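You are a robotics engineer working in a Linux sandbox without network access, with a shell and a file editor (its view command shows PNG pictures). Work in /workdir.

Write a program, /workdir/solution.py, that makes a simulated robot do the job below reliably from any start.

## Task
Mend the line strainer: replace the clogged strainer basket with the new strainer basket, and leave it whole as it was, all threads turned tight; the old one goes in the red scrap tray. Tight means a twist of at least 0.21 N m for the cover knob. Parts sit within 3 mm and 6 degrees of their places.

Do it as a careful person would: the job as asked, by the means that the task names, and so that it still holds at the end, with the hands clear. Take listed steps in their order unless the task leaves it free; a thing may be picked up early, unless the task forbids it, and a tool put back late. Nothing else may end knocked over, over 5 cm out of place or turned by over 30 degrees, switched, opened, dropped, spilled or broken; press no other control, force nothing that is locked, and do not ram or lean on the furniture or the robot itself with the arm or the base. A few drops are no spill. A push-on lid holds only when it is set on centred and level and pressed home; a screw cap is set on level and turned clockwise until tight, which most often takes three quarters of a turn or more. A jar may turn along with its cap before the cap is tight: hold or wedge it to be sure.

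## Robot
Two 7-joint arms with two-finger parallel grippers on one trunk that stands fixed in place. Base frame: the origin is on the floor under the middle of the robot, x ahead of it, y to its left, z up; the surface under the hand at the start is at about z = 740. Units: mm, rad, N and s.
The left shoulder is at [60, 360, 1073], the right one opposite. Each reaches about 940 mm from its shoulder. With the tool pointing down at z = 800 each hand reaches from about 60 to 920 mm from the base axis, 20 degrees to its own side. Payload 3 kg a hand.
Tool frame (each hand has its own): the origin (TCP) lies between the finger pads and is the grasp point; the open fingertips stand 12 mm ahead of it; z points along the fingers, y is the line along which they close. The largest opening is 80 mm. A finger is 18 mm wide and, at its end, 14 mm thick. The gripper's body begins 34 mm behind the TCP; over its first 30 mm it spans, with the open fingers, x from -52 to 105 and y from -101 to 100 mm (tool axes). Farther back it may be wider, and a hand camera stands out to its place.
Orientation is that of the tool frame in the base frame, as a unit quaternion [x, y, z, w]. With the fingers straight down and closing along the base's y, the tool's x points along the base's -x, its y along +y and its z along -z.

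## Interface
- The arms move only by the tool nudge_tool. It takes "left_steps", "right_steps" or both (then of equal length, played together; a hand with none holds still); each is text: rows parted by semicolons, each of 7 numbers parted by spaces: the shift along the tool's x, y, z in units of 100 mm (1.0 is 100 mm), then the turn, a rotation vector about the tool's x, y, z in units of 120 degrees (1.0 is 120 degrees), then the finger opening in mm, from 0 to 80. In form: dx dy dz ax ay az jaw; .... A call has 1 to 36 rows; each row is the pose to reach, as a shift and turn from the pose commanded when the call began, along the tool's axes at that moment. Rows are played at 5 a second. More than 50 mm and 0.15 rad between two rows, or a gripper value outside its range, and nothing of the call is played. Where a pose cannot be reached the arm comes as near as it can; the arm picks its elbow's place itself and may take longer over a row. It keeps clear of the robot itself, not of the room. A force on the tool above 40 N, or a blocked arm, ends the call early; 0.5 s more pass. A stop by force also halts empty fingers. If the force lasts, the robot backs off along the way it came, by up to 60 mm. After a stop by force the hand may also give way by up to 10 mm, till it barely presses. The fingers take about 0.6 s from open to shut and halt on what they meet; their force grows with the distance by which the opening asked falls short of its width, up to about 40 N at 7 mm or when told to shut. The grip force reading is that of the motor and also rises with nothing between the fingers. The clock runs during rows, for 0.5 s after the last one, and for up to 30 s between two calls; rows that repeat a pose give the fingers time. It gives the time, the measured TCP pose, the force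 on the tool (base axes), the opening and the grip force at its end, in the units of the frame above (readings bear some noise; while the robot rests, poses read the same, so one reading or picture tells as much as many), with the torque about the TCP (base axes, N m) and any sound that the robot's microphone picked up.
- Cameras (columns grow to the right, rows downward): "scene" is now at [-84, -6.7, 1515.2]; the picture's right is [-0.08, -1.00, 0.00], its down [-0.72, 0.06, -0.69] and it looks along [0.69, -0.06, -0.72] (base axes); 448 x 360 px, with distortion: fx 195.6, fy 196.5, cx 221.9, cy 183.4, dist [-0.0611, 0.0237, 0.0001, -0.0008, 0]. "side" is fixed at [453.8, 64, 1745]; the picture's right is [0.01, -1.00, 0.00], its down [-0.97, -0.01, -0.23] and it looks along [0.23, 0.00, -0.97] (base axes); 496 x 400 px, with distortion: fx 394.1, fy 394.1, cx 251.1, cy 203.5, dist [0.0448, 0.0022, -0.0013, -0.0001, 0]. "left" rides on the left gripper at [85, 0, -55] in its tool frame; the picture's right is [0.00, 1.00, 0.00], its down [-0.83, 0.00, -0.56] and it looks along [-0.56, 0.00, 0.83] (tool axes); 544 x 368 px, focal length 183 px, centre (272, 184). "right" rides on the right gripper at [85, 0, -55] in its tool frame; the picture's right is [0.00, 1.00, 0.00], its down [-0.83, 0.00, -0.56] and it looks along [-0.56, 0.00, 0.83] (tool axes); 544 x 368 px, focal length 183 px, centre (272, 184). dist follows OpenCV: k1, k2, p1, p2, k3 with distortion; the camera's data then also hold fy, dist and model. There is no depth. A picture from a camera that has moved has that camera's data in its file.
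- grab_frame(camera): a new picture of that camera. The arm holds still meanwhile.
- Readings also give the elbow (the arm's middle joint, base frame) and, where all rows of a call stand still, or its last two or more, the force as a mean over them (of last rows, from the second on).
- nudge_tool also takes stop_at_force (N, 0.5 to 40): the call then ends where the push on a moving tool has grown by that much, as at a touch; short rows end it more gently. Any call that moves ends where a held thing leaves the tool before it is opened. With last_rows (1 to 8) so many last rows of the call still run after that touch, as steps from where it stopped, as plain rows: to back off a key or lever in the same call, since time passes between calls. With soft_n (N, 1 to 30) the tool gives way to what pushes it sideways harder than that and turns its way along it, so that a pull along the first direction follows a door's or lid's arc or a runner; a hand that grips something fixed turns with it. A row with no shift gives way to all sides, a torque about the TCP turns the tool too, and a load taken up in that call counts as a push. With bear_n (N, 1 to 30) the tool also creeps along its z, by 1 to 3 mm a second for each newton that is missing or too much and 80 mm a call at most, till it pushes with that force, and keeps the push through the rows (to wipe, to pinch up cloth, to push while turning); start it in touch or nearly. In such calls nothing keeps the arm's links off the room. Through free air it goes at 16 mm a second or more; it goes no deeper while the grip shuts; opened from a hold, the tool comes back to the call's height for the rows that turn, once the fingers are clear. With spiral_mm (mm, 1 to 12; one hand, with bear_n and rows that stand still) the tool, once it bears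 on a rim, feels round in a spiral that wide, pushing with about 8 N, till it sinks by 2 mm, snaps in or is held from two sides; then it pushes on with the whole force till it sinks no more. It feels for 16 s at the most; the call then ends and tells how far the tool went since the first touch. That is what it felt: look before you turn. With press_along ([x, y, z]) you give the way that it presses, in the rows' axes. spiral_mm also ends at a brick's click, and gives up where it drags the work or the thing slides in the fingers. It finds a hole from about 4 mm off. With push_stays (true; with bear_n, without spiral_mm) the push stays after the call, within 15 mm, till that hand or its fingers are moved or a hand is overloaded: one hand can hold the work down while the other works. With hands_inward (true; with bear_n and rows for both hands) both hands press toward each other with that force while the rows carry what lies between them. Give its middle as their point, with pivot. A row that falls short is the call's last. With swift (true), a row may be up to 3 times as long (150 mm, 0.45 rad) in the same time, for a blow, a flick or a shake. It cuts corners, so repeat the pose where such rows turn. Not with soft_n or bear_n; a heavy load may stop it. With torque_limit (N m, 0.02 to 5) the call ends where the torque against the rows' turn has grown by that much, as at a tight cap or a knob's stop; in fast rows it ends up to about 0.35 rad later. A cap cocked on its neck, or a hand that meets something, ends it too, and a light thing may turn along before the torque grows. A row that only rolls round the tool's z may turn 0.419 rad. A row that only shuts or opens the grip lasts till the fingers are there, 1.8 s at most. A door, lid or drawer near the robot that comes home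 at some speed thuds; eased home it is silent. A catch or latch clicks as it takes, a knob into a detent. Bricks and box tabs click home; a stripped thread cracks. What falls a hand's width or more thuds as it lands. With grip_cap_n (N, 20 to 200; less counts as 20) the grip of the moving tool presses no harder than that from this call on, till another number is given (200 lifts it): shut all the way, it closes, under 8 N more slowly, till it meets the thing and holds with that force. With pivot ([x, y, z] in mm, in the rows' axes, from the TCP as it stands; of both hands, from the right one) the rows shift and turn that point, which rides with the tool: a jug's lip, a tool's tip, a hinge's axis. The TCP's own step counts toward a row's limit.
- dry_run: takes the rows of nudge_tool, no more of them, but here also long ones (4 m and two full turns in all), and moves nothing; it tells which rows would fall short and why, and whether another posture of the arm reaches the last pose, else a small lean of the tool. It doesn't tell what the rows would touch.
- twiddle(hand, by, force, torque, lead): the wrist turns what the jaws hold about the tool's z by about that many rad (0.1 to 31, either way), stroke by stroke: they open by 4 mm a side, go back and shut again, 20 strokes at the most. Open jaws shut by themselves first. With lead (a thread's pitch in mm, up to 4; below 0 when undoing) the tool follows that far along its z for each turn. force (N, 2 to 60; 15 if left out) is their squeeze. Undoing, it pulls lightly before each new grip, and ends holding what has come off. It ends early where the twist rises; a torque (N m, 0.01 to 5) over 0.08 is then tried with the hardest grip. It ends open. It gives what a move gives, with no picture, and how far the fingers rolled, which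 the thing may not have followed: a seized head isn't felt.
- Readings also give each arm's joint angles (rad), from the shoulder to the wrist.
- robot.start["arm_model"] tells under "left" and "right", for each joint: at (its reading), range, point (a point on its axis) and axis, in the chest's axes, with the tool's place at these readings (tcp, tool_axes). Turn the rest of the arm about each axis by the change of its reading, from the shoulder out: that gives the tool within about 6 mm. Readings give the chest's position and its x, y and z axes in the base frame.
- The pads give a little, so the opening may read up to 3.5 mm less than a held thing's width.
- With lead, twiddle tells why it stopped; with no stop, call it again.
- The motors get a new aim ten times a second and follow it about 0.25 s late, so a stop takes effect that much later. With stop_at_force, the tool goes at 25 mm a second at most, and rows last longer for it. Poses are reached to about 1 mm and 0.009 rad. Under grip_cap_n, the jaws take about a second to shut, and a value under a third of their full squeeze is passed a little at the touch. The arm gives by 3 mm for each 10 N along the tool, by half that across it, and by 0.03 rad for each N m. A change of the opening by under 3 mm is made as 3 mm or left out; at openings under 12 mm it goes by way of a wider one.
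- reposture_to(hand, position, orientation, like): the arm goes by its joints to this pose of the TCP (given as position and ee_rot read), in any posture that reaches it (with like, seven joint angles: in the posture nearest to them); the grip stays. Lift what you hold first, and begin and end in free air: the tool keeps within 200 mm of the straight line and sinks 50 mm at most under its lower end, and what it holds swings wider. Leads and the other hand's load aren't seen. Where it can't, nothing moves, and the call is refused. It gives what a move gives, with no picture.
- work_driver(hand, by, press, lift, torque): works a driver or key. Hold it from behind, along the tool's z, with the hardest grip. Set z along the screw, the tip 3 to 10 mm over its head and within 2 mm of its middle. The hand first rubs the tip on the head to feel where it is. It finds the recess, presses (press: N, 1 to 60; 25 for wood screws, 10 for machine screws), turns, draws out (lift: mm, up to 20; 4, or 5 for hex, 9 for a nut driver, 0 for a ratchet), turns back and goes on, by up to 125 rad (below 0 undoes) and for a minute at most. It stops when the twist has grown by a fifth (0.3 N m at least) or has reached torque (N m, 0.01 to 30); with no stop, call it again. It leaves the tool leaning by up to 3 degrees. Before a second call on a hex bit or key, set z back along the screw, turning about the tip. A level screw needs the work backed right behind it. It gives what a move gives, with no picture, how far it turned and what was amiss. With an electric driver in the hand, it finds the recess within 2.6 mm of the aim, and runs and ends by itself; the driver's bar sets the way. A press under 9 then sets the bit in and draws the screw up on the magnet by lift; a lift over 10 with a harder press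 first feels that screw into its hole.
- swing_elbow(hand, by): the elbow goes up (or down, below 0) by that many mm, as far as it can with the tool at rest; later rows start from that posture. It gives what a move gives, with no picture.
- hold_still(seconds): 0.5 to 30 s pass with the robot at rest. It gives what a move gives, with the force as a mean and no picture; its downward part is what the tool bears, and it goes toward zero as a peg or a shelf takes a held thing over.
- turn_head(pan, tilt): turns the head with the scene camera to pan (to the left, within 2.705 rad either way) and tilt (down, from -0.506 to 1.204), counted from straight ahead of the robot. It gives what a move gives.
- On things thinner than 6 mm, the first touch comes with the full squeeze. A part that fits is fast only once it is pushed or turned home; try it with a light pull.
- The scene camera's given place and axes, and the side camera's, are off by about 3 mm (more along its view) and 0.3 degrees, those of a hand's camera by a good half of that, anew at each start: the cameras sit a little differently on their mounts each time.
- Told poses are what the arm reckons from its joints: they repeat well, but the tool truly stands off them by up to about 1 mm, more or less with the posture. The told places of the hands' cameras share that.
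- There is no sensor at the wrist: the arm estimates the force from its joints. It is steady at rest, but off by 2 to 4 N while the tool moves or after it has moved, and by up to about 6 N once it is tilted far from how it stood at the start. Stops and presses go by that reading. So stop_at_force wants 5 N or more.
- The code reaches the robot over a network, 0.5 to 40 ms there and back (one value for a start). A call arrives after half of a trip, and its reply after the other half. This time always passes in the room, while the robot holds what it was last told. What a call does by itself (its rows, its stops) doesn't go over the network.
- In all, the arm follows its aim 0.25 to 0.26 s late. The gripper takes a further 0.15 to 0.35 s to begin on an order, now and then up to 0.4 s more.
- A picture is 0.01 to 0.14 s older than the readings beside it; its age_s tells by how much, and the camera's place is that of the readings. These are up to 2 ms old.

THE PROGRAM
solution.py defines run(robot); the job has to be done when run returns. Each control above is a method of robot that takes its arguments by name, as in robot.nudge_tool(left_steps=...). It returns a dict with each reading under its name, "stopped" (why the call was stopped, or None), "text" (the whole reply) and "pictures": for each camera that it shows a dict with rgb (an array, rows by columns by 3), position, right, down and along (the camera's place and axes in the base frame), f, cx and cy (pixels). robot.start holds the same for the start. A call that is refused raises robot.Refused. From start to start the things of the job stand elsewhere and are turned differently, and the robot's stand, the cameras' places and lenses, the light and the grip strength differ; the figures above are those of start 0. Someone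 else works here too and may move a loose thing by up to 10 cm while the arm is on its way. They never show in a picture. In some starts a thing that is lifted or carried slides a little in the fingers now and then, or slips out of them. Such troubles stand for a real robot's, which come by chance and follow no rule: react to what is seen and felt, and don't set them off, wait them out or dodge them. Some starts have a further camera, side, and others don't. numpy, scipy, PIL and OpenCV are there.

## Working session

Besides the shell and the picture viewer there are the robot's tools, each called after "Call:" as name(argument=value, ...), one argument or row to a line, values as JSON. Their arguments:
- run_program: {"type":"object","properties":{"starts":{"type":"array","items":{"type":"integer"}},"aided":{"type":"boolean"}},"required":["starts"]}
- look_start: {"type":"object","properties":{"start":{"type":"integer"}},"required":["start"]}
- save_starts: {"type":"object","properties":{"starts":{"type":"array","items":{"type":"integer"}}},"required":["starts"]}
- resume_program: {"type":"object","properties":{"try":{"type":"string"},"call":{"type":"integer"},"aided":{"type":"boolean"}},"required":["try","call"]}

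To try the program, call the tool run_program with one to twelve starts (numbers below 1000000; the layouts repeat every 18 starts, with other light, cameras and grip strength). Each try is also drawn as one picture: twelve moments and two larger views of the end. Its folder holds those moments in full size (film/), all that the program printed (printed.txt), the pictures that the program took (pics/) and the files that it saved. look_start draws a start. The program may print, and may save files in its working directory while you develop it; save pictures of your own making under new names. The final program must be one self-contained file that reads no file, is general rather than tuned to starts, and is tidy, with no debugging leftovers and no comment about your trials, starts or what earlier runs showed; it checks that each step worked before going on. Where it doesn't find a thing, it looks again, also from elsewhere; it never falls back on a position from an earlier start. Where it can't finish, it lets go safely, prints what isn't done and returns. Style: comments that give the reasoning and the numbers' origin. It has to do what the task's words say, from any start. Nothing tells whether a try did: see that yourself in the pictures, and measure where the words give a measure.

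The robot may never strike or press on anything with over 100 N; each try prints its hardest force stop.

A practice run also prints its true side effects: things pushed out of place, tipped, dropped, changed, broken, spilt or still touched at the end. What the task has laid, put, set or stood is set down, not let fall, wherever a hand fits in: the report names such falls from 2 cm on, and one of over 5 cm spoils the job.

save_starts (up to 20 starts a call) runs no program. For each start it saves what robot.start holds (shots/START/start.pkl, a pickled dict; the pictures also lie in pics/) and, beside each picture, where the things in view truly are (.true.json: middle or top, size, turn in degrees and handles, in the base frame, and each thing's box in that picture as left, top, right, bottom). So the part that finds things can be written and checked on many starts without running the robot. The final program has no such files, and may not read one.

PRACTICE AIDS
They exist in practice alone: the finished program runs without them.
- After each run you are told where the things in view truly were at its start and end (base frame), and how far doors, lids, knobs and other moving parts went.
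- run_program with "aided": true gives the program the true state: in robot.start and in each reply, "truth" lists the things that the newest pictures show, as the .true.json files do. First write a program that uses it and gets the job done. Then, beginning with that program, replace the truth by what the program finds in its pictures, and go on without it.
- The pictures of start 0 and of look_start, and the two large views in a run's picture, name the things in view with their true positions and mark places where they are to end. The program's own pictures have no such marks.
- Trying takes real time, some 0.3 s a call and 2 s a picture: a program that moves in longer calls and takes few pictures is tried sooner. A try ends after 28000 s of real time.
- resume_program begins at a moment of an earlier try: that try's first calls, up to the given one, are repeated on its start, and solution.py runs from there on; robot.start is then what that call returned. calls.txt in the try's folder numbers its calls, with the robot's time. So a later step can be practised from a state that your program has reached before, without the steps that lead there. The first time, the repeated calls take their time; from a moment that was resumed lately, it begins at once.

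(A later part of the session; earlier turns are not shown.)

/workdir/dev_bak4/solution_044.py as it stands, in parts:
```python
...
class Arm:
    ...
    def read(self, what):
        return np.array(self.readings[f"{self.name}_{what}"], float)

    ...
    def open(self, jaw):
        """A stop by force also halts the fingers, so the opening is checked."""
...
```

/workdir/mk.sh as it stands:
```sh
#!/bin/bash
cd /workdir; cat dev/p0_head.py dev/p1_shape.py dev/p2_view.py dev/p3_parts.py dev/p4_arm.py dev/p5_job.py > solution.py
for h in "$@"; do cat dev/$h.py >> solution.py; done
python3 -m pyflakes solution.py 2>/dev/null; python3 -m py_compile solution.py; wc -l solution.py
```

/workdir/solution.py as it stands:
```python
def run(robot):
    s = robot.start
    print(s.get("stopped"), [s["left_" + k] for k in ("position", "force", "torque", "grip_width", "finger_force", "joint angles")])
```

```bash
cd /workdir && ./mk.sh && diff solution.py dev_bak4/solution_044.py && echo same && wc -l solution.py && python3 -c "import ast;ast.parse(open('solution.py').read())"
```

```text
1664 solution.py
same
1664 solution.py
```

```bash
cd /workdir && sed -n 1,420p solution.py
```

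```text
"""Mend the line strainer: unscrew its two knobs, lift off the cover, put the clogged basket in
the scrap tray and the new one in its place, put the cover back and screw both knobs tight.

Things are found by fitting the edges of their shapes to the hand cameras' pictures. Each part
is looked at just before it is gripped, in the fingers before it is put down, and again where it
was put; what has slipped or been moved is looked for and taken up anew. Units: mm, rad, N, N m.
"""

import collections
import contextlib
import functools
import math

import cv2
import numpy as np
from scipy.spatial import ConvexHull, cKDTree
from scipy.spatial.transform import Rotation

UP = np.array([0.0, 0.0, 1.0])
FLAT = np.array([1.0, 1.0, 0.0])
TABLE = 740.0     # height of the work surface, from the robot's data
NEAREST = 330.0   # with x under this a hand would meet the robot's own trunk
FARTHEST = 1000.0   # shoulders at x = 60, and 940 mm of reach


class Trouble(Exception):
    """A step did not work."""


def turn(vector):
    """Rotation matrix of a rotation vector."""
    return cv2.Rodrigues(np.array(vector, float))[0]


def wrap(angle, period=2 * math.pi):
    return (angle + period / 2) % period - period / 2


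def length(vector):
    return float(np.linalg.norm(vector))


def unit(vector):
    return vector / (np.linalg.norm(vector, axis=-1, keepdims=True) + 1e-9)


class Pose:
    """A place (mm) and the axes that go with it, as the columns of R."""

    def __init__(self, p, R=None):
        self.p = np.array(p, float)
        self.R = np.eye(3) if R is None else np.array(R, float)

    def __call__(self, points):
        return np.asarray(points, float) @ self.R.T + self.p

    def local(self, points):
        return (np.asarray(points, float) - self.p) @ self.R

    def __matmul__(self, other):
        return Pose(self(other.p), self.R @ other.R)

    def inverse(self):
        return Pose(-self.p @ self.R, self.R.T)

    def moved(self, shift):
        return Pose(self.p + shift, self.R)

    def spun(self, angle):
        """Turned about its own z."""
        return Pose(self.p, self.R @ turn(UP * angle))

    @property
    def yaw(self):
        return math.atan2(self.R[1, 0], self.R[0, 0])

    @property
    def tilt(self):
        return math.acos(np.clip(self.R[2, 2], -1, 1))


def standing(p, yaw=0.0):
    return Pose(p, turn(UP * yaw))


# ---------------------------------------------------------------------------
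# Shapes: what things look like and where they stand in the way
# ---------------------------------------------------------------------------

# How an edge shows: weights on the change of (R, G, B) from inside to outside.
# Bare steel mirrors its surroundings, so its edges may go either way (EITHER).
DARK, LIGHT, BLUE, RED, EITHER = range(5)
EDGE_WEIGHTS = np.array([[1, 1, 1], [-1, -1, -1], [2, 0, -2], [-2, 2, 0], [1, 1, 1]], np.float32) / 3


def ring(radius, z, x=0.0, y=0.0, n=32):
    a = np.arange(n) * 2 * math.pi / n
    return np.column_stack([x + radius * np.cos(a), y + radius * np.sin(a), np.full(n, z)])


def lathe(*profile, **where):
    """Corners of a round body given by (radius, z) pairs."""
    return np.vstack([ring(r, z, **where) for r, z in profile])


def box(xs, ys, zs):
    """Every combination of these coordinates: a box's corners, or a grid."""
    return np.stack(np.meshgrid(xs, ys, zs, indexing="ij"), -1).reshape(-1, 3).astype(float)


class Shape:
    """Convex solids, whose outlines show as edges and which hide what lies behind them,
    and closed marks (rims, holes) on them. Each comes as (points, edge kind, pixels between
    samples); a solid of kind None only hides. `hollows` are in the way, but hide nothing."""

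    def __init__(self, solids, marks=(), hollows=()):
        self.solids, self.marks = list(solids), list(marks)
        self.bodies = [solid[0] for solid in self.solids] + list(hollows)
        self.points = np.vstack(self.bodies)
        self.faces = [np.unique(ConvexHull(body).equations.round(4), axis=0) for body in self.bodies]
        self.low, self.high = self.points.min(0), self.points.max(0)
        self.middle, self.size = (self.low + self.high) / 2, (self.high - self.low).max()

    def free_share(self, eye, points, margin, hollows=False):
        """How much of the way from the eye to each point (shape's frame) is free
        of the solids, grown by margin: 1 where the point is in sight."""
        free = np.ones(len(points))
        for faces in self.faces if hollows else self.faces[:len(self.solids)]:
            room = margin - faces[:, 3] - faces[:, :3] @ eye
            rate = faces[:, :3] @ (points - eye).T
            at = room[:, None] / np.where(abs(rate) < 1e-9, 1e-9, rate)
            enter = np.where(rate < 0, at, 0).max(0)
            leave = np.where(rate >= 0, at, 1).min(0)
            free = np.where(enter < leave, np.minimum(free, enter), free)
        return free

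    def skin(self):
        """Points about 5 mm apart all over the surface."""
        points = [self.points]
        for corners, faces in zip(self.bodies, self.faces):
            grid = box(*(np.linspace(a, b, int((b - a) / 5) + 2) for a, b in zip(corners.min(0), corners.max(0))))
            outside = (grid @ faces[:, :3].T + faces[:, 3]).max(1)
            points.append(grid[(outside < 0.1) & (outside > -3)])
        return np.vstack(points)

    def edges(self, pose, view, screened=True):
        """Samples of the edges that face the camera (and, if `screened`, that nothing
        hides): points (base frame), outward directions in the picture and edge kinds."""
        points, normals, kinds = [np.zeros((0, 3))], [np.zeros((0, 2))], [np.zeros(0, int)]
        for corners, kind, spacing in self.solids + self.marks:
            if kind is None:
                continue
            uv, depth = view.project(pose(corners))
            if depth.min() < 15:
                continue
            loop = cv2.convexHull(uv.astype(np.float32), returnPoints=False)[:, 0]
            loop = np.r_[loop, loop[0]]
            step = np.diff(uv[loop], axis=0)
            run = np.r_[0, np.cumsum(np.linalg.norm(step, axis=1))]
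            count = int(np.clip(run[-1] / spacing, 4, 400))
            at = np.interp((np.arange(count) + 0.5) * run[-1] / count, run, np.arange(len(run)))
            i, part = at.astype(int), (at % 1)[:, None]
            points.append(corners[loop[i]] * (1 - part) + corners[loop[i + 1]] * part)
            normals.append(unit(step[i] @ [[0, -1], [1, 0]]))
            kinds.append(np.full(count, kind))
        points, normals, kinds = np.vstack(points), np.vstack(normals), np.concatenate(kinds)
        seen = self.free_share(pose.local(view.eye.p), points, -0.6) == 1
        if screened:
            seen &= view.shows(pose(points), self)
        return pose(points[seen]), normals[seen], kinds[seen]


class Ground:
    """Heights of the table and of the things on it, all grown by `margin`, on a
    2 mm grid over what the arms reach. What lies under a thing counts as solid."""

    CORNER, CELL = np.array([-200.0, -1400.0]), 2.0

    def __init__(self, things, margin):
        self.z = np.full((800, 1400), TABLE + margin, np.float32)
        for shape, pose in things:
            corners = pose(shape.points)
            (i0, j0), (i1, j1) = self.cells(corners.min(0) - 2 * margin), self.cells(corners.max(0) + 2 * margin)
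            feet = box(np.arange(i0, i1 + 1), np.arange(j0, j1 + 1), (0,)) * self.CELL + [*self.CORNER, TABLE]
            far = 1e6   # looking down from this high, the lines of sight are plumb
            free = shape.free_share(pose.local(pose.p + UP * far), pose.local(feet), margin, hollows=True)
            patch = self.z[i0:i1 + 1, j0:j1 + 1]
            np.maximum(patch, (TABLE + (1 - free) * far).reshape(patch.shape), out=patch, casting="unsafe")

    def cells(self, points):
        index = ((points[..., :2] - self.CORNER) / self.CELL + 0.5).astype(int)
        return np.clip(index, 0, np.array(self.z.shape) - 1).T

    def height(self, points):
        return self.z[tuple(self.cells(points))]

    def lift(self, points):
        """How far these points have to rise to be clear; below 0 they have room to spare."""
        return float((self.height(points) - points[:, 2]).max())

    def lifts(self, points, shifts):
        """The same for each of these level shifts of the points."""
        strides = np.array([self.z.shape[1], 1])
        cells = strides @ self.cells(points) + (shifts[:, :2] / self.CELL).round().astype(int) @ strides[:, None]
        return (self.z.take(cells, mode="clip") - points[:, 2].astype(np.float32)).max(1)


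# ---------------------------------------------------------------------------
# Pictures, and fitting shapes to them
# ---------------------------------------------------------------------------

# The hand camera in the tool frame, from the robot's data (axes: right, down, along).
MOUNT = Pose([85, 0, -54.5], [[0, -0.8269, -0.5623], [1, 0, 0], [0, -0.5623, 0.8269]])
CONTRAST = 0.06   # least step of an edge, as a share of the brightness; grain gives about 0.02
CHANCE = 0.2      # the support that an outline gets by chance among other things' edges


def finger_outlines(jaw):
    """The two fingers as convex corner sets in the tool frame: pad, then shank."""
    outlines = []
    for side in (1, -1):
        pad = box((-9, 9), (jaw / 2, jaw / 2 + 14.5), (-6, 11))
        shank = np.vstack([box((-9, 9), (jaw / 2 + 7, jaw / 2 + 16), (-5,)),
                           box((-11, 11), (jaw / 2 + 11, jaw / 2 + 32), (-24,)),
                           box((-11, 11), (jaw / 2 + 9, jaw / 2 + 34), (-36,))])
        outlines += [pad * [1, side, 1], shank * [1, side, 1]]
    return outlines


class View:
    """A hand camera's picture. `mount` is where that camera really sits in the
    tool frame; `things` are the parts that may hide others."""

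    def __init__(self, picture, tcp, jaw, mount, things=()):
        # The place is the arm's own reading, by which it is also steered; the axes
        # come with the picture, which gives them to more digits.
        u, _, vt = np.linalg.svd(np.column_stack([picture[k] for k in ("right", "down", "along")]))
        self.tool = Pose(tcp, u @ vt @ MOUNT.R.T)
        self.rgb = np.asarray(picture["rgb"], np.float32)
        self.f = picture["f"]
        self.centre = np.array([picture["cx"], picture["cy"]]) - 0.5   # array indices count from pixel middles
        self.jaw, self.things = jaw, things
        self.held = {part: part.pose for part in things if isinstance(part.base, Arm)}
        self.smooth = cv2.GaussianBlur(self.rgb, (0, 0), 0.6)
        self.level = cv2.GaussianBlur(self.rgb.mean(2), (0, 0), 3) + 12
        self._slopes, self._edgy = {}, None
        self.set_mount(mount)

    def set_mount(self, mount):
        self.eye = self.tool @ mount
        # Pixels where the fingers or the gripper's body stand before the scene.
        self.own = np.zeros(self.rgb.shape[:2], np.uint8)
        for corners in finger_outlines(self.jaw):
            self.paint(self.own, self.tool(corners))
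        self.own[int(self.project(self.tool([[20, 0, -36]]))[0][0, 1]):] = 1
        self.own = cv2.dilate(self.own, np.ones((5, 5), np.uint8))
        self.own[:4] = self.own[:, :4] = self.own[:, -4:] = 1

    def project(self, points):
        q = self.eye.local(points)
        return self.f * q[..., :2] / np.maximum(q[..., 2:], 1) + self.centre, q[..., 2]

    def paint(self, mask, corners):
        uv, depth = self.project(corners)
        if depth.min() > 5:
            cv2.fillConvexPoly(mask, cv2.convexHull(uv.round().astype(np.int32)), 1)

    def on_level(self, uv, z):
        """Where the rays through these pixels meet the height z."""
        uv = np.atleast_2d(uv)
        rays = np.column_stack([(uv - self.centre) / self.f, np.ones(len(uv))]) @ self.eye.R.T
        return self.eye.p + rays * ((z - self.eye.p[2]) / np.minimum(rays[:, 2], -1e-3))[:, None]

    def pixels(self, uv):
        """Nearest (rows, columns), kept inside the picture."""
        h, w = self.own.shape
        return (np.clip(uv[..., 1] + 0.5, 0, h - 1).astype(int),
                np.clip(uv[..., 0] + 0.5, 0, w - 1).astype(int))

    def shows(self, points, of=None):
        """Which points are in plain sight; the shape that they are `of` doesn't hide them."""
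        seen = self.own[self.pixels(self.project(points)[0])] == 0
        for part in self.things:
            pose = self.held.get(part) or part.pose
            if pose is not None and part.shape is not of:
                seen &= part.shape.free_share(pose.local(self.eye.p), pose.local(points), 0.3) == 1
        return seen

    def find_edges(self, uv, normals, kinds, reach):
        """Look along each normal, `reach` pixels either way, for the best edge of
        its kind. Gives its distance (to a fraction of a pixel) and contrast."""
        s = np.arange(-reach - 1.75, reach + 1.76, 0.25)
        line = uv[:, None] + normals[:, None] * s[:, None]
        aside = (normals @ [[0, 0.8], [-0.8, 0]])[:, None]
        colour = sum(cv2.remap(self.smooth, (line + k * aside).astype(np.float32), None, cv2.INTER_LINEAR,
                               borderMode=cv2.BORDER_REPLICATE) for k in (-1, 0, 1)) / 3
        value = np.einsum("nsc,nc->ns", colour, EDGE_WEIGHTS[kinds])
        step, s = value[:, 8:] - value[:, :-8], s[4:-4]
        step = np.where((kinds == EITHER)[:, None], abs(step), step) / self.level[self.pixels(uv)][:, None]
        # Among edges that are all clear the nearer one wins, not the stronger one.
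        peak = (step[:, 3:-3] >= step[:, 2:-4]) & (step[:, 3:-3] >= step[:, 4:-2])
        merit = np.sqrt(np.maximum(step[:, 3:-3], 0)) * peak * np.exp(-0.5 * (s[3:-3] / (0.8 * reach)) ** 2)
        i, rows = merit.argmax(1) + 3, np.arange(len(uv))
        top = np.maximum(step[rows[:, None], i[:, None] + np.arange(-3, 4)] - 0.6 * step[rows, i][:, None], 1e-9)
        return s[i] + 0.25 * top @ np.arange(-3, 4) / top.sum(1), step[rows, i] * (merit.max(1) > 0)

    def slopes(self, blur):
        """Change of colour to the right and downward, for each edge kind, at this
        blur (pixels); a clear edge gives 1. Where the hand is, it is 0."""
        if blur not in self._slopes:
            soft = cv2.GaussianBlur(self.rgb, (0, 0), blur) @ EDGE_WEIGHTS.T
            scale = (self.own == 0) * (blur + 0.5) / (8 * 0.8 * CONTRAST * self.level)
            self._slopes[blur] = [cv2.Sobel(soft, -1, *d) * scale[..., None] for d in ((1, 0), (0, 1))]
        return self._slopes[blur]

    def support(self, points, normals, kinds, blur):
        """How well edges of these kinds and directions lie near these points, 0 to 1."""
        at = self.pixels(self.project(points)[0]) + (kinds,)
        gx, gy = (g[at] for g in self.slopes(blur))
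        across = gx * normals[:, 0] + gy * normals[:, 1]
        along = gx * normals[:, 1] - gy * normals[:, 0]
        return np.clip(np.where(kinds == EITHER, abs(across), across) - 2 * abs(along), 0, 1)

    def clutter(self, corners):
        """How many pixels of clear edges lie within the outline of these corners."""
        inside = np.zeros_like(self.own)
        self.paint(inside, corners)
        if self._edgy is None:
            self._edgy = (np.hypot(*self.slopes(1)).max(2) > 1.5).astype(np.uint8)
        return cv2.countNonZero(inside & self._edgy)


class HeadView(View):
    """The head camera's picture with its distortion taken out; too coarse for any but large things."""

    def __init__(self, picture, things):
        lens, plain = (np.array([[picture["f"], 0, picture["cx"] - 0.5], [0, fy, picture["cy"] - 0.5], [0, 0, 1]])
                       for fy in (picture.get("fy", picture["f"]), picture["f"]))
        rgb = cv2.undistort(np.asarray(picture["rgb"]), lens, picture.get("dist"), None, plain)
        super().__init__({**picture, "rgb": rgb}, picture["position"], 0, Pose([0, 0, 0], MOUNT.R), things)

    def set_mount(self, mount):
        self.eye = self.tool @ mount
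        self.own = np.ones(self.rgb.shape[:2], np.uint8)
        self.own[4:-4, 4:-4] = 0


def pad_edges(jaw):
    """Points on the borders of the dark finger pads, directions along those
    borders, and a point inside the pad, in the tool frame. The sizes are measured
    from hand-camera pictures; y counts outward from the pad's face."""
    borders = [((8.5, 2.5, 10.1), (8.5, 7.7, 10.1)), ((8.5, 9.24, 8.6), (8.5, 9.4, -3.6)),
               ((5.5, 8.11, -5.07), (-6.5, 8.11, -5.07)), ((-8.5, 2, -5.07), (-8.5, 6.6, -5.07))]
    points, along, inside = [], [], []
    for side in (1, -1):
        for ends in borders:
            a, b = (np.add(ends, [0, jaw / 2, 0])) * [1, side, 1]
            points.append(np.linspace(a, b, 8))
            along.append(np.tile(b - a, (8, 1)))
            inside.append(np.tile([0, side * (jaw / 2 + 4), 0], (8, 1)))
    return np.vstack(points), np.vstack(along), np.vstack(inside)


def edge_rows(view, points, normals, motions):
    """Pixels that each point moves along its normal, for each of the motions."""
    uv = view.project(points)[0]
    return np.column_stack([((view.project(points + 1e-3 * m)[0] - uv) * normals).sum(1) / 1e-3 for m in motions])


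def robust_step(rows, offsets, weights, scale, prior, pull):
    """Least squares that ignores stray edges (Cauchy weights), with a prior."""
    step = np.zeros(rows.shape[1])
    for widen in (4, 2, 1, 1):
        w = weights / (1 + ((offsets - rows @ step) / (scale * widen)) ** 2) ** 2
        step = np.linalg.solve(rows.T @ (rows * w[:, None]) + np.diag(prior), rows.T @ (w * offsets) + prior * pull)
    return step


def calibrate(views):
    """Where the camera really sits on its hand, from the finger pads in its pictures.
    The pads lie at the grasp point, so the error vanishes just where it matters.
    Gives the mount and the share of the pads' edges that agree with it."""
    spread = np.array([1, 1, 1.8, 0.003, 0.003, 0.003])   # how far the mounts are said to be off (mm, rad)
    total, mount, agree = np.zeros(6), MOUNT, 0.0
    for reach in (8, 6, 4, 2.5, 2, 2):
        rows, offsets, weights = [], [], []
        for view in views:
            view.eye = view.tool @ mount
            points, along, inside = pad_edges(view.jaw)
            uv, ahead, within = (view.project(view.tool(p))[0] for p in (points, points + 1e-3 * along, inside))
            normals = unit((ahead - uv) @ [[0, -1], [1, 0]])
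            normals *= np.sign(((uv - within) * normals).sum(1))[:, None]
            offset, contrast = view.find_edges(uv, normals, np.full(len(uv), DARK), reach)
            points, axes = view.tool(points), view.eye.R.T
            motions = [-a for a in axes] + [-np.cross(a, points - view.eye.p) for a in axes]
            rows.append(edge_rows(view, points, normals, motions))
            offsets.append(offset)
            weights.append(contrast > 4 * CONTRAST)
        rows, offsets, weights = np.vstack(rows), np.concatenate(offsets), np.concatenate(weights)
        total += robust_step(rows, offsets, weights / 0.3 ** 2, reach / 4, 1 / spread ** 2, -total)
        mount = MOUNT @ Pose(total[:3], turn(total[3:]))
        agree = np.mean(weights & (abs(offsets) < 0.6))
    return mount, agree


class Match:
    """A pose, how many of the shape's edge samples were found there, and what share
    that is of those in sight. `merit` ranks rivals: a missing edge counts against."""

    def __init__(self, pose, found=0, sought=0):
        self.pose, self.found, self.share = pose, found, found / max(sought, 1)
        self.merit = found - 0.6 * (sought - found) if found else -math.inf


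def fit(shape, pose, views, freedom, reaches=(5, 3, 2, 1.5, 1.5), frame=None):
    """Move a shape until its edges lie on those in the views. `freedom` says how far it
    may be from `pose`: three shifts (mm) along and three turns (rad) about the axes of
    `frame` (else the base's axes, at the shape's middle), 0 where it is known."""
    free = np.flatnonzero(freedom)
```

```bash
cd /workdir && sed -n 420,800p solution.py
```

```text
    free = np.flatnonzero(freedom)
    prior, total = 1 / np.array(freedom, float)[free] ** 2, np.zeros(6)
    for reach in reaches:
        about = frame or Pose(pose(shape.middle))
        rows, offsets, weights = [], [], []
        for view in views:
            points, normals, kinds = shape.edges(pose, view)
            if len(points):
                offset, contrast = view.find_edges(view.project(points)[0], normals, kinds, reach)
                motions = [about.R[:, k] if k < 3 else np.cross(about.R[:, k - 3], points - about.p) for k in free]
                rows.append(edge_rows(view, points, normals, motions))
                offsets.append(offset)
                weights.append(np.clip(contrast / CONTRAST - 0.5, 0, 2) / 2)
        if sum(map(len, offsets)) < 15:
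            return Match(pose)
        rows, offsets, weights = np.vstack(rows), np.concatenate(offsets), np.concatenate(weights)
        step = np.zeros(6)
        step[free] = robust_step(rows, offsets, weights, reach / 2.5, prior, -total[free])
        total += step
        pose = about @ Pose(step[:3], turn(step[3:])) @ about.inverse() @ pose
    found = (weights > 0.25) & (abs(offsets - rows @ step[free]) < 0.9)
    return Match(pose, found.sum(), len(found))


def evidence(shape, pose, views, blur=1):
    """A quick measure of how well a pose agrees with the views."""
    return sum((view.support(*shape.edges(pose, view), blur) - CHANCE).sum() for view in views)


def brown_share(shape, pose, views):
    """The share of the shape's picture that has twice as much red in it as blue."""
    skin = pose(shape.skin)
    colours = np.vstack([view.rgb[view.pixels(view.project(skin[view.shows(skin, shape)])[0])] for view in views])
    return np.sum(colours[:, 0] > 2 * colours[:, 2] + 5) / max(len(colours), 1)


# Studs go into holes, stems into recesses and rims under lugs, so a thing may lie lower than the heights say.
SINKS = (0, 7, 14, 21)


class Footing:
    """What may bear a thing that is looked for and what is surely in its way (two Grounds), and the
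    middles of its likes, which mustn't be taken for it. It may press 4 mm into a shape's sides."""

    def __init__(self, bearing, firm, likes):
        self.bearing, self.firm, self.likes = bearing, firm, likes
        firm.z = cv2.erode(firm.z, np.ones((5, 5), np.uint8))

    def has_room(self, shape, pose):
        return self.firm.lift(pose(shape.skin)) < max(SINKS) + 2 and all(length(pose(shape.middle) - p) > 15 for p in self.likes)


def scan(shape, attitudes, views, tile, half, footing=None):
    """Slide the shape, in each attitude, over the square that lies `half` mm to each side of `tile`,
    and over the things of the `footing` there. Gives the best (support, pose, blur) of each."""
    reach = half + shape.size / 2
    steps = np.arange(-reach, reach, 4)
    top = max(0.0, footing.bearing.lift(tile + box(steps, steps, (0,)))) if footing else 0.0
    room = tile + box((-reach, reach), (-reach, reach), (0, top + shape.high[2]))
    blurs, pitch = {}, half
    for view in views:
        pixel = view.project(tile + UP * top / 2)[1] / view.f
        if pixel > 0.2 and view.clutter(room) >= shape.size / pixel:
            # Blurred by a thirtieth of its size, a shape is still found when 5 degrees off.
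            blurs[view] = int(np.clip(shape.size / pixel / 30 + 0.5, 1, 4))
            pitch = min(pitch, 1.4 * blurs[view] * pixel)
    steps = np.linspace(-half, half, int(2 * half / pitch) + 2)
    grid, best = box(steps, steps, (0,)), []
    for attitude in attitudes if blurs else ():
        start, shifts = attitude.moved(tile), grid
        if top > 1:
            lifts, least = (ground.lifts(start(shape.skin), grid) for ground in (footing.bearing, footing.firm))
            shifts = np.vstack([(grid + UP * (lifts - sink)[:, None])[lifts > sink - 1] for sink in SINKS]
                               + [(grid + UP * least[:, None])[least < lifts - 3]])
        middle, total = shifts.mean(0), np.zeros(len(shifts))
        for view, blur in blurs.items():
            points, normals, kinds = (a[::blur] for a in shape.edges(start.moved(middle), view, screened=False))
            if len(points) > 10:
                support = view.support(points + (shifts - middle)[:, None], normals, kinds, blur).mean(1)
                total += np.maximum(support - CHANCE, 0)
        best.append((total.max(), start.moved(shifts[total.argmax()]), max(blurs.values())))
    return sorted(best, key=lambda lead: -lead[0])


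# ---------------------------------------------------------------------------
# The parts (mm; measured in hand-camera pictures; z counts from each part's foot)
# ---------------------------------------------------------------------------

STUD = 57.9          # the studs stand this far either way along the housing's x
COVER_SEAT = 96.0    # where the cover lies on the housing
KNOB_SEAT = 103.0    # where a tight knob bears on the cover
BASKET_SEAT = 22.0   # where a basket stands in the housing
THREAD = 6.0         # a knob rises this far before it is free, at 1 mm a turn
TRAY_FLOOR = 4.0
SURE = 0.5           # from close by a right fit finds 0.55 to 0.95 of the edges, a wrong one under 0.45
LIKELY = 0.4         # from afar, enough to go and have a closer look


def housing_shape():
    solids = [(box((-74, 74), (-53.8, 53.8), (0, 11)), BLUE, 3),    # foot plate
              (lathe((29, 11), (29, 91.5), n=16), None, 0),          # body
              (box((-78, 78), (-13, 13), (20, 80)), None, 0)]        # pipes
    for end in (1, -1):                                              # lugs and their studs
        solids += [(box((27 * end, 70.2 * end), (-11.2, 11.2), (86, 95)), EITHER, 3),
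                   (lathe((2.8, 95), (2.8, 117.5), x=STUD * end, n=12), EITHER, 2)]
    seal = [(ring(28, COVER_SEAT), RED, 2), (ring(24.7, COVER_SEAT), BLUE, 2)]
    return Shape(solids, seal, [lathe((29, 91.5), (28, COVER_SEAT), n=16)])


def cover_shape():
    plate = np.vstack([ring(r, z, x=x) for r, x in ((29.1, 0), (12.9, STUD), (12.9, -STUD)) for z in (0, 7)])
    holes = [(ring(3.35, z, x=x, n=16), DARK, 1) for x in (STUD, -STUD) for z in (0, 7)]
    return Shape([(plate, EITHER, 2), (lathe((16.7, 7), (16.7, 27)), EITHER, 2),
                  (lathe((17.3, 27), (17.3, 29.9), (12.95, 33.9)), EITHER, 2)],
                 [(ring(12.95, 33.9), EITHER, 2)] + holes)


def knob_shape():
    return Shape([(lathe((15.1, 6.1), (16.4, 7.1), (16.4, 15.7), (15.5, 17.4)), DARK, 2),
                  (lathe((8.5, 0), (8.5, 6.1)), None, 0)],
                 [(ring(8.5, 0), LIGHT, 2)])   # the brass hub's face


def basket_shape():
    return Shape([(lathe((20.2, 0), (21.1, 1.2), (21.1, 70.6), (20.2, 71.8)), EITHER, 2),
                  (lathe((7, 76.7), (7, 96.5), (4.8, 99.4)), EITHER, 2)],
                 [(ring(17.65, 71.8), DARK, 2)])


def tray_shape():
    outline = np.vstack([ring(r, z, x=x, y=y, n=12) for x in (-63, 63) for y in (-53, 53) for r, z in ((7.5, 0), (12, 29))])
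    walls = [box((66 * s, 70 * s), (-58, 58), (0, 29)) for s in (1, -1)]
    walls += [box((-68, 68), (56 * s, 60 * s), (0, 29)) for s in (1, -1)]
    floor = box((-68, 68), (-58, 58), (0, TRAY_FLOOR))
    return Shape([(corners, None, 0) for corners in walls + [floor]], [(outline, RED, 3)])


def leaflet_shape():
    """The instructions stand on the table like a tent, their light face toward the robot."""
    tent = np.vstack([box((-210, 210), (-96.5, 96.5), (0,)), box((-210, 210), (0,), (265,))])
    return Shape([(tent, None, 0)], [(tent[tent[:, 1] >= 0] + [0, 1, 0], LIGHT, 3)])


def joined(*placed):
    """One shape made of several (shape, shift) pairs."""
    return Shape(*([(corners + shift, kind, spacing) for shape, shift in placed
                    for corners, kind, spacing in getattr(shape, which)] for which in ("solids", "marks")))


class Room:
    """What a thing rides on when it stands by itself."""
    pose = Pose([0, 0, 0])


# A part is taken at this height, where it is round and so wide, with the fingers opened
# to `jaw` and their grasp point `short` of its axis (the pads reach 11 mm beyond that point).
Grip = collections.namedtuple("Grip", "height width jaw short", defaults=[0])

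# The first of each list keeps the fingertips 3 mm or more over what the part stands on;
# the others are for a part that has fallen over.
COVER_GRIPS = [Grip(26, 33.8, 48)]
KNOB_GRIPS = [Grip(height, 31, 40, short) for height, short in ((15, 0), (18, 0), (13, 6), (5, 0), (0, 0))]
BASKET_GRIPS = ([Grip(91, 13.4, 34), Grip(98, 13.4, 24)]                       # by the stem
                + [Grip(height, 42.2, 52) for height in (50, 64, 36, 22, 8)]    # by the body
                + [Grip(102.5, 13.4, 22)])                                      # by the stem's tip


class Part:
    """A thing of the job. It rides on a `base` (the room, another part or a hand) at the
    pose `local`, which is None while it is lost. It can come to rest at these `tilts` (degrees
    about its x), and from up to `steady` degrees it settles on its foot. `grip` is that one
    of its `grips` by which it was last taken. Its picture is from `brown[0]` to `brown[1]` brown."""

    def __init__(self, name, shape, is_round=False, tilts=(0,), steady=0, grips=(), brown=(0, 1)):
        self.name, self.shape, self.is_round, self.brown = name, shape, is_round, brown
        self.tilts, self.steady, self.grips, self.grip = tilts, steady, grips, next(iter(grips), None)
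        self.base, self.local, self.last_seen = Room, None, None
        self.sure, self.doubted = SURE, None

    @property
    def pose(self):
        return None if self.local is None or self.base.pose is None else self.base.pose @ self.local

    @pose.setter
    def pose(self, pose):
        self.local = self.base.pose.inverse() @ pose

    def lose(self):
        self.base, self.local, self.last_seen = Room, None, self.pose or self.last_seen

    def laid(self, axes):
        """The part with these axes, its lowest point at the height 0 and its middle over the origin."""
        return Pose(-(axes @ self.shape.middle) * FLAT - UP * (self.shape.points @ axes[2]).min(), axes)

    def rest(self, tilt, yaw):
        return self.laid(turn(UP * yaw) @ turn([math.radians(tilt), 0, 0]))

    def rests(self):
        """All ways to rest that look different, 10 degrees apart."""
        counts = {tilt: 36 if tilt % 180 else 1 if self.is_round else 18 for tilt in self.tilts}
        return [self.rest(tilt, math.radians(10 * k)) for tilt in self.tilts for k in range(counts[tilt])]

    def leanings(self, yaw):
        """Ways to be propped up, some 12 degrees apart. What is caught as it falls hasn't spun far."""
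        tilts = np.radians(np.arange(12, 130 if self.is_round else 70, 12))
        axes = np.vstack([ring(tilt, 0, n=round(30 * math.sin(tilt))) for tilt in tilts])
        spins = [0] if self.is_round else np.radians(np.arange(-30, 31, 10))
        return [self.laid(turn(axis) @ turn(UP * (yaw + spin))) for axis in axes for spin in spins]

    def refine(self, pose, views, reach):
        """Fit the part from a pose that is up to `reach` pixels off. One view can't tell
        height from distance, so the height is then kept; two also show a thing that is propped up."""
        reaches = (reach, 0.6 * reach, 3, 2, 1.5, 1.5)
        stereo = len(views) > 1 and bool(self.grips)

        def at_its_tilt(start):
            yaw = 0 if self.is_round and start.tilt < 0.01 else 0.1
            return fit(self.shape, start, views, (5, 5, 2 * stereo, 0, 0, yaw), reaches)

        matches = [at_its_tilt(pose)]
        if stereo:
            matches.append(fit(self.shape, pose, views, (5, 5, 5, 0.2, 0.2, 0.2), (1.5 * reach, reach) + reaches))
            loose, top = matches[-1].pose, UP * self.shape.high[2] * 0.7
            if loose.tilt < 0.35:
                matches.append(at_its_tilt(standing(loose(top) - top, loose.yaw)))
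        # A tilt lets any shape meet a few more edges, so it has to be clearly better to be believed.
        for match in matches:
            resting = min(abs(match.pose.tilt - math.radians(tilt)) for tilt in self.tilts) < 0.01
            match.merit -= match.found * (0.08 * (match.pose.tilt > 0.01) + 0.12 * (not resting))
        match = max(matches, key=lambda match: match.merit)
        return match if self.brown[0] <= brown_share(self.shape, match.pose, views) <= self.brown[1] else Match(match.pose)

    def best(self, leads, views, footing, guesses=()):
        """The best match that starts from the leads of a scan or from a guess."""
        def promise(lead):
            return -evidence(self.shape, lead[0], views, lead[1])

        # The scan minds neither what hides a pose nor whether something else is there.
        leads = [(pose, blur) for _, pose, blur in sorted(leads, key=lambda lead: -lead[0])[:300]
                 if footing.has_room(self.shape, pose)][:120]
        starts = sorted(((pose, 2) for pose in guesses), key=promise)[:3]
        # One spot full of edges mustn't use up all fits: three at the most start within 20 mm.
        middles = []
        for pose, blur in sorted(leads, key=promise):
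            middle = pose(self.shape.middle)
            if len(middles) < 15 and sum(length(middle - other) < 20 for other in middles) < 3:
                middles.append(middle)
                starts.append((pose, blur))
        matches = [self.refine(pose, views, 2 + 2 * blur) for pose, blur in starts]
        # A round part that lies looks much alike end for end, so the best fits are also tried that way.
        flip = Pose(2 * self.shape.bodies[0].mean(0), turn([math.pi, 0, 0]))
        matches += [self.refine(match.pose @ flip, views, 4) for match in sorted(matches, key=lambda m: -m.merit)[:3]
                    if self.is_round and match.pose.tilt > 1]
        # A fit that ends in mid-air, or inside something, has followed other edges.
        sound = [match for match in matches if footing.bearing.lift(match.pose(self.shape.skin)) > -8
                 and footing.has_room(self.shape, match.pose)
                 or any(length(match.pose.p - pose.p) < 6 for pose in guesses)]
        return max(sound, key=lambda match: match.merit, default=Match(None))

    def search(self, views, footing, centre, radius, guesses=()):
        """The best match among the guesses and all ways to rest within `radius` of `centre`."""
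        rests, half = self.rests(), max(20.0, self.shape.size / 4)
        count = int(radius / half / 2 + 0.5)
        steps = np.arange(-count, count + 1) * 2 * half
        # A thing that is carried counts only within reach, and may have come down on top of another one.
        leads = [lead for tile in box(steps, steps, (TABLE,)) + centre * FLAT
                 if NEAREST < tile[0] < (FARTHEST if self.grips else math.inf)
                 for lead in scan(self.shape, rests, views, tile, half, footing if self.grips else None)[:3]]
        return self.best(leads, views, footing, guesses)

    def search_propped(self, views, footing, fell):
        """The best match among the ways to lean on something near the pose from which it fell."""
        tile = fell(self.shape.middle) * FLAT + UP * TABLE
        if footing.bearing.lift(tile + box(*[np.arange(-100, 101, 4)] * 2, (0,))) < 1:
            return Match(None)
        return self.best(scan(self.shape, self.leanings(fell.yaw), views, tile, 65, footing), views, footing)

    def admits(self, grasp, jaw):
        """Whether the open hand can slide along its fingers into this pose (the part's frame)."""
        return self.shape.free_share(grasp(-UP * 1e5), grasp(hand_skin(jaw)), 1.0).min() == 1


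# ---------------------------------------------------------------------------
# Moving an arm
# ---------------------------------------------------------------------------

DOWN = np.diag([-1.0, 1.0, -1.0])   # fingers down, camera on the side of -x
TOUCH = 6.0                         # N; the force reading is off by up to 4 N while the arm moves
WRIST = lathe((60, 0), (52, -30), (30, -52), (8, -60), n=16)   # the wrist's underside, about its middle
STILL = (np.zeros(3), np.zeros(3))


@functools.lru_cache(None)
def hand_skin(jaw):
    """The hand's surface in the tool frame. The spans are from the robot's data; the lower
    corners of the camera and of the box opposite it were measured by touch."""
    body = box((-32, 32), (-101, 101), (-34, -110))
    corners = ((-52, -45), (-32, -34), (32, -34), (95.5, -49), (105, -60))
    camera = np.vstack([box((x,), (-24, 24), (z, -110)) for x, z in corners])
    flange = lathe((50, -110), (50, -160), n=16)
    return Shape([(solid, None, 0) for solid in finger_outlines(jaw) + [body, camera, flange]]).skin


def tilt_of(pose):
    """The least rotation that takes fingers that point straight down to those of this pose."""
    axis = np.cross(-UP, pose.R[:, 2])
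    return unit(axis) * math.atan2(length(axis), -pose.R[2, 2])


def drawn_back(hand):
    """The hand 30 mm back along its fingers, which brings their tips clear of what they held."""
    return hand.moved(-30 * hand.R[:, 2])


def paced(states, step):
    """States along the line through these, `step` mm and 0.12 rad apart at most (a row may turn 0.15)."""
    gaps = np.diff(states, axis=0)
    swing = np.linalg.norm(gaps[:, 3:6], axis=1) + abs(gaps[:, 6])
    run = np.r_[0, np.cumsum(np.maximum(np.linalg.norm(gaps[:, :3], axis=1) / step, swing / 0.12) + 1e-9)]
    at = np.linspace(0, run[-1], int(run[-1]) + 2)
    return np.column_stack([np.interp(at, run, column) for column in np.transpose(states)])


class Arm:
    """One arm. Its roll is the hand's turn about the fingers, anticlockwise from above,
    and 0 with the camera toward the shoulder. A state is a pose as seven numbers (place,
    tilt, heading), between which the hand turns the way that its last joint allows."""

    def __init__(self, robot, readings, name):
        self.robot, self.readings, self.name = robot, readings, name
        self.side = 1 if name == "left" else -1
        model = robot.start["arm_model"][name]
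        self.shoulder = np.add(readings["chest position"], model["point"][0] @ np.array(readings["chest axes"]))
        low, high = sorted(self.side * np.array(model["range"][6]))
        self.rolls = low + 0.15, high - 0.15   # at the joint's very end the hand drifts off its place
        self.jaw = min(80.0, round(float(self.read("grip_width"))))
        self.mount, self.load = MOUNT, None
        self.first_posture, self.cramped = self.read("joint angles").tolist(), False

    def read(self, what):
        return np.array(self.readings[f"{self.name}_{what}"], float)

    @property
    def pose(self):
        return Pose(self.read("position"), Rotation.from_quat(self.read("ee_rot")).as_matrix())

    def bearing(self, p):
        return math.atan2(p[1] - self.shoulder[1], p[0] - self.shoulder[0])

    def at(self, p, roll=0.0):
        """The hand at p, pointing straight down."""
        return Pose(p, turn(UP * (self.bearing(p) + roll)) @ DOWN)

    def unwrap(self, roll):
        middle = sum(self.rolls) / 2
        return wrap(roll - middle) + middle

    def roll_of(self, pose):
        return self.unwrap(Pose(pose.p, turn(-tilt_of(pose)) @ pose.R @ DOWN).yaw - self.bearing(pose.p))

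    def state(self, pose):
        return np.r_[pose.p, tilt_of(pose), self.roll_of(pose) + self.bearing(pose.p)]

    @staticmethod
    def pose_of(state):
        return Pose(state[:3], turn(state[3:6]) @ turn(UP * state[6]) @ DOWN)

    def wrist(self, pose):
        """Where the wrist lies with the hand at this pose and the elbow up, and whether the
        joints allow it. From the arm's model: the wrist is 207 mm behind the TCP and 88 mm
        aside; upper arm 327, forearm 393, its axis 0.21 rad steeper than the line to the wrist."""
        along, forearm = pose.R[:, 2], unit((pose.p - self.shoulder) * FLAT)
        for _ in range(3):
            aside = unit(along * (forearm @ along) - forearm)
            wrist = pose.p - 207 * along + 88 * aside
            span, ahead = length(wrist - self.shoulder), unit((wrist - self.shoulder) * FLAT)
            bend = math.acos(min(1.0, (span ** 2 + 393 ** 2 - 327 ** 2) / (2 * 393 * span)))
            dip = math.asin((wrist - self.shoulder)[2] / span) - bend - 0.21
            forearm = ahead * math.cos(dip) + UP * math.sin(dip)
        roll = self.unwrap(math.atan2(aside @ pose.R[:, 1], aside @ pose.R[:, 0]))
        # With the hand in line with the forearm the wrist would flip over.
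```

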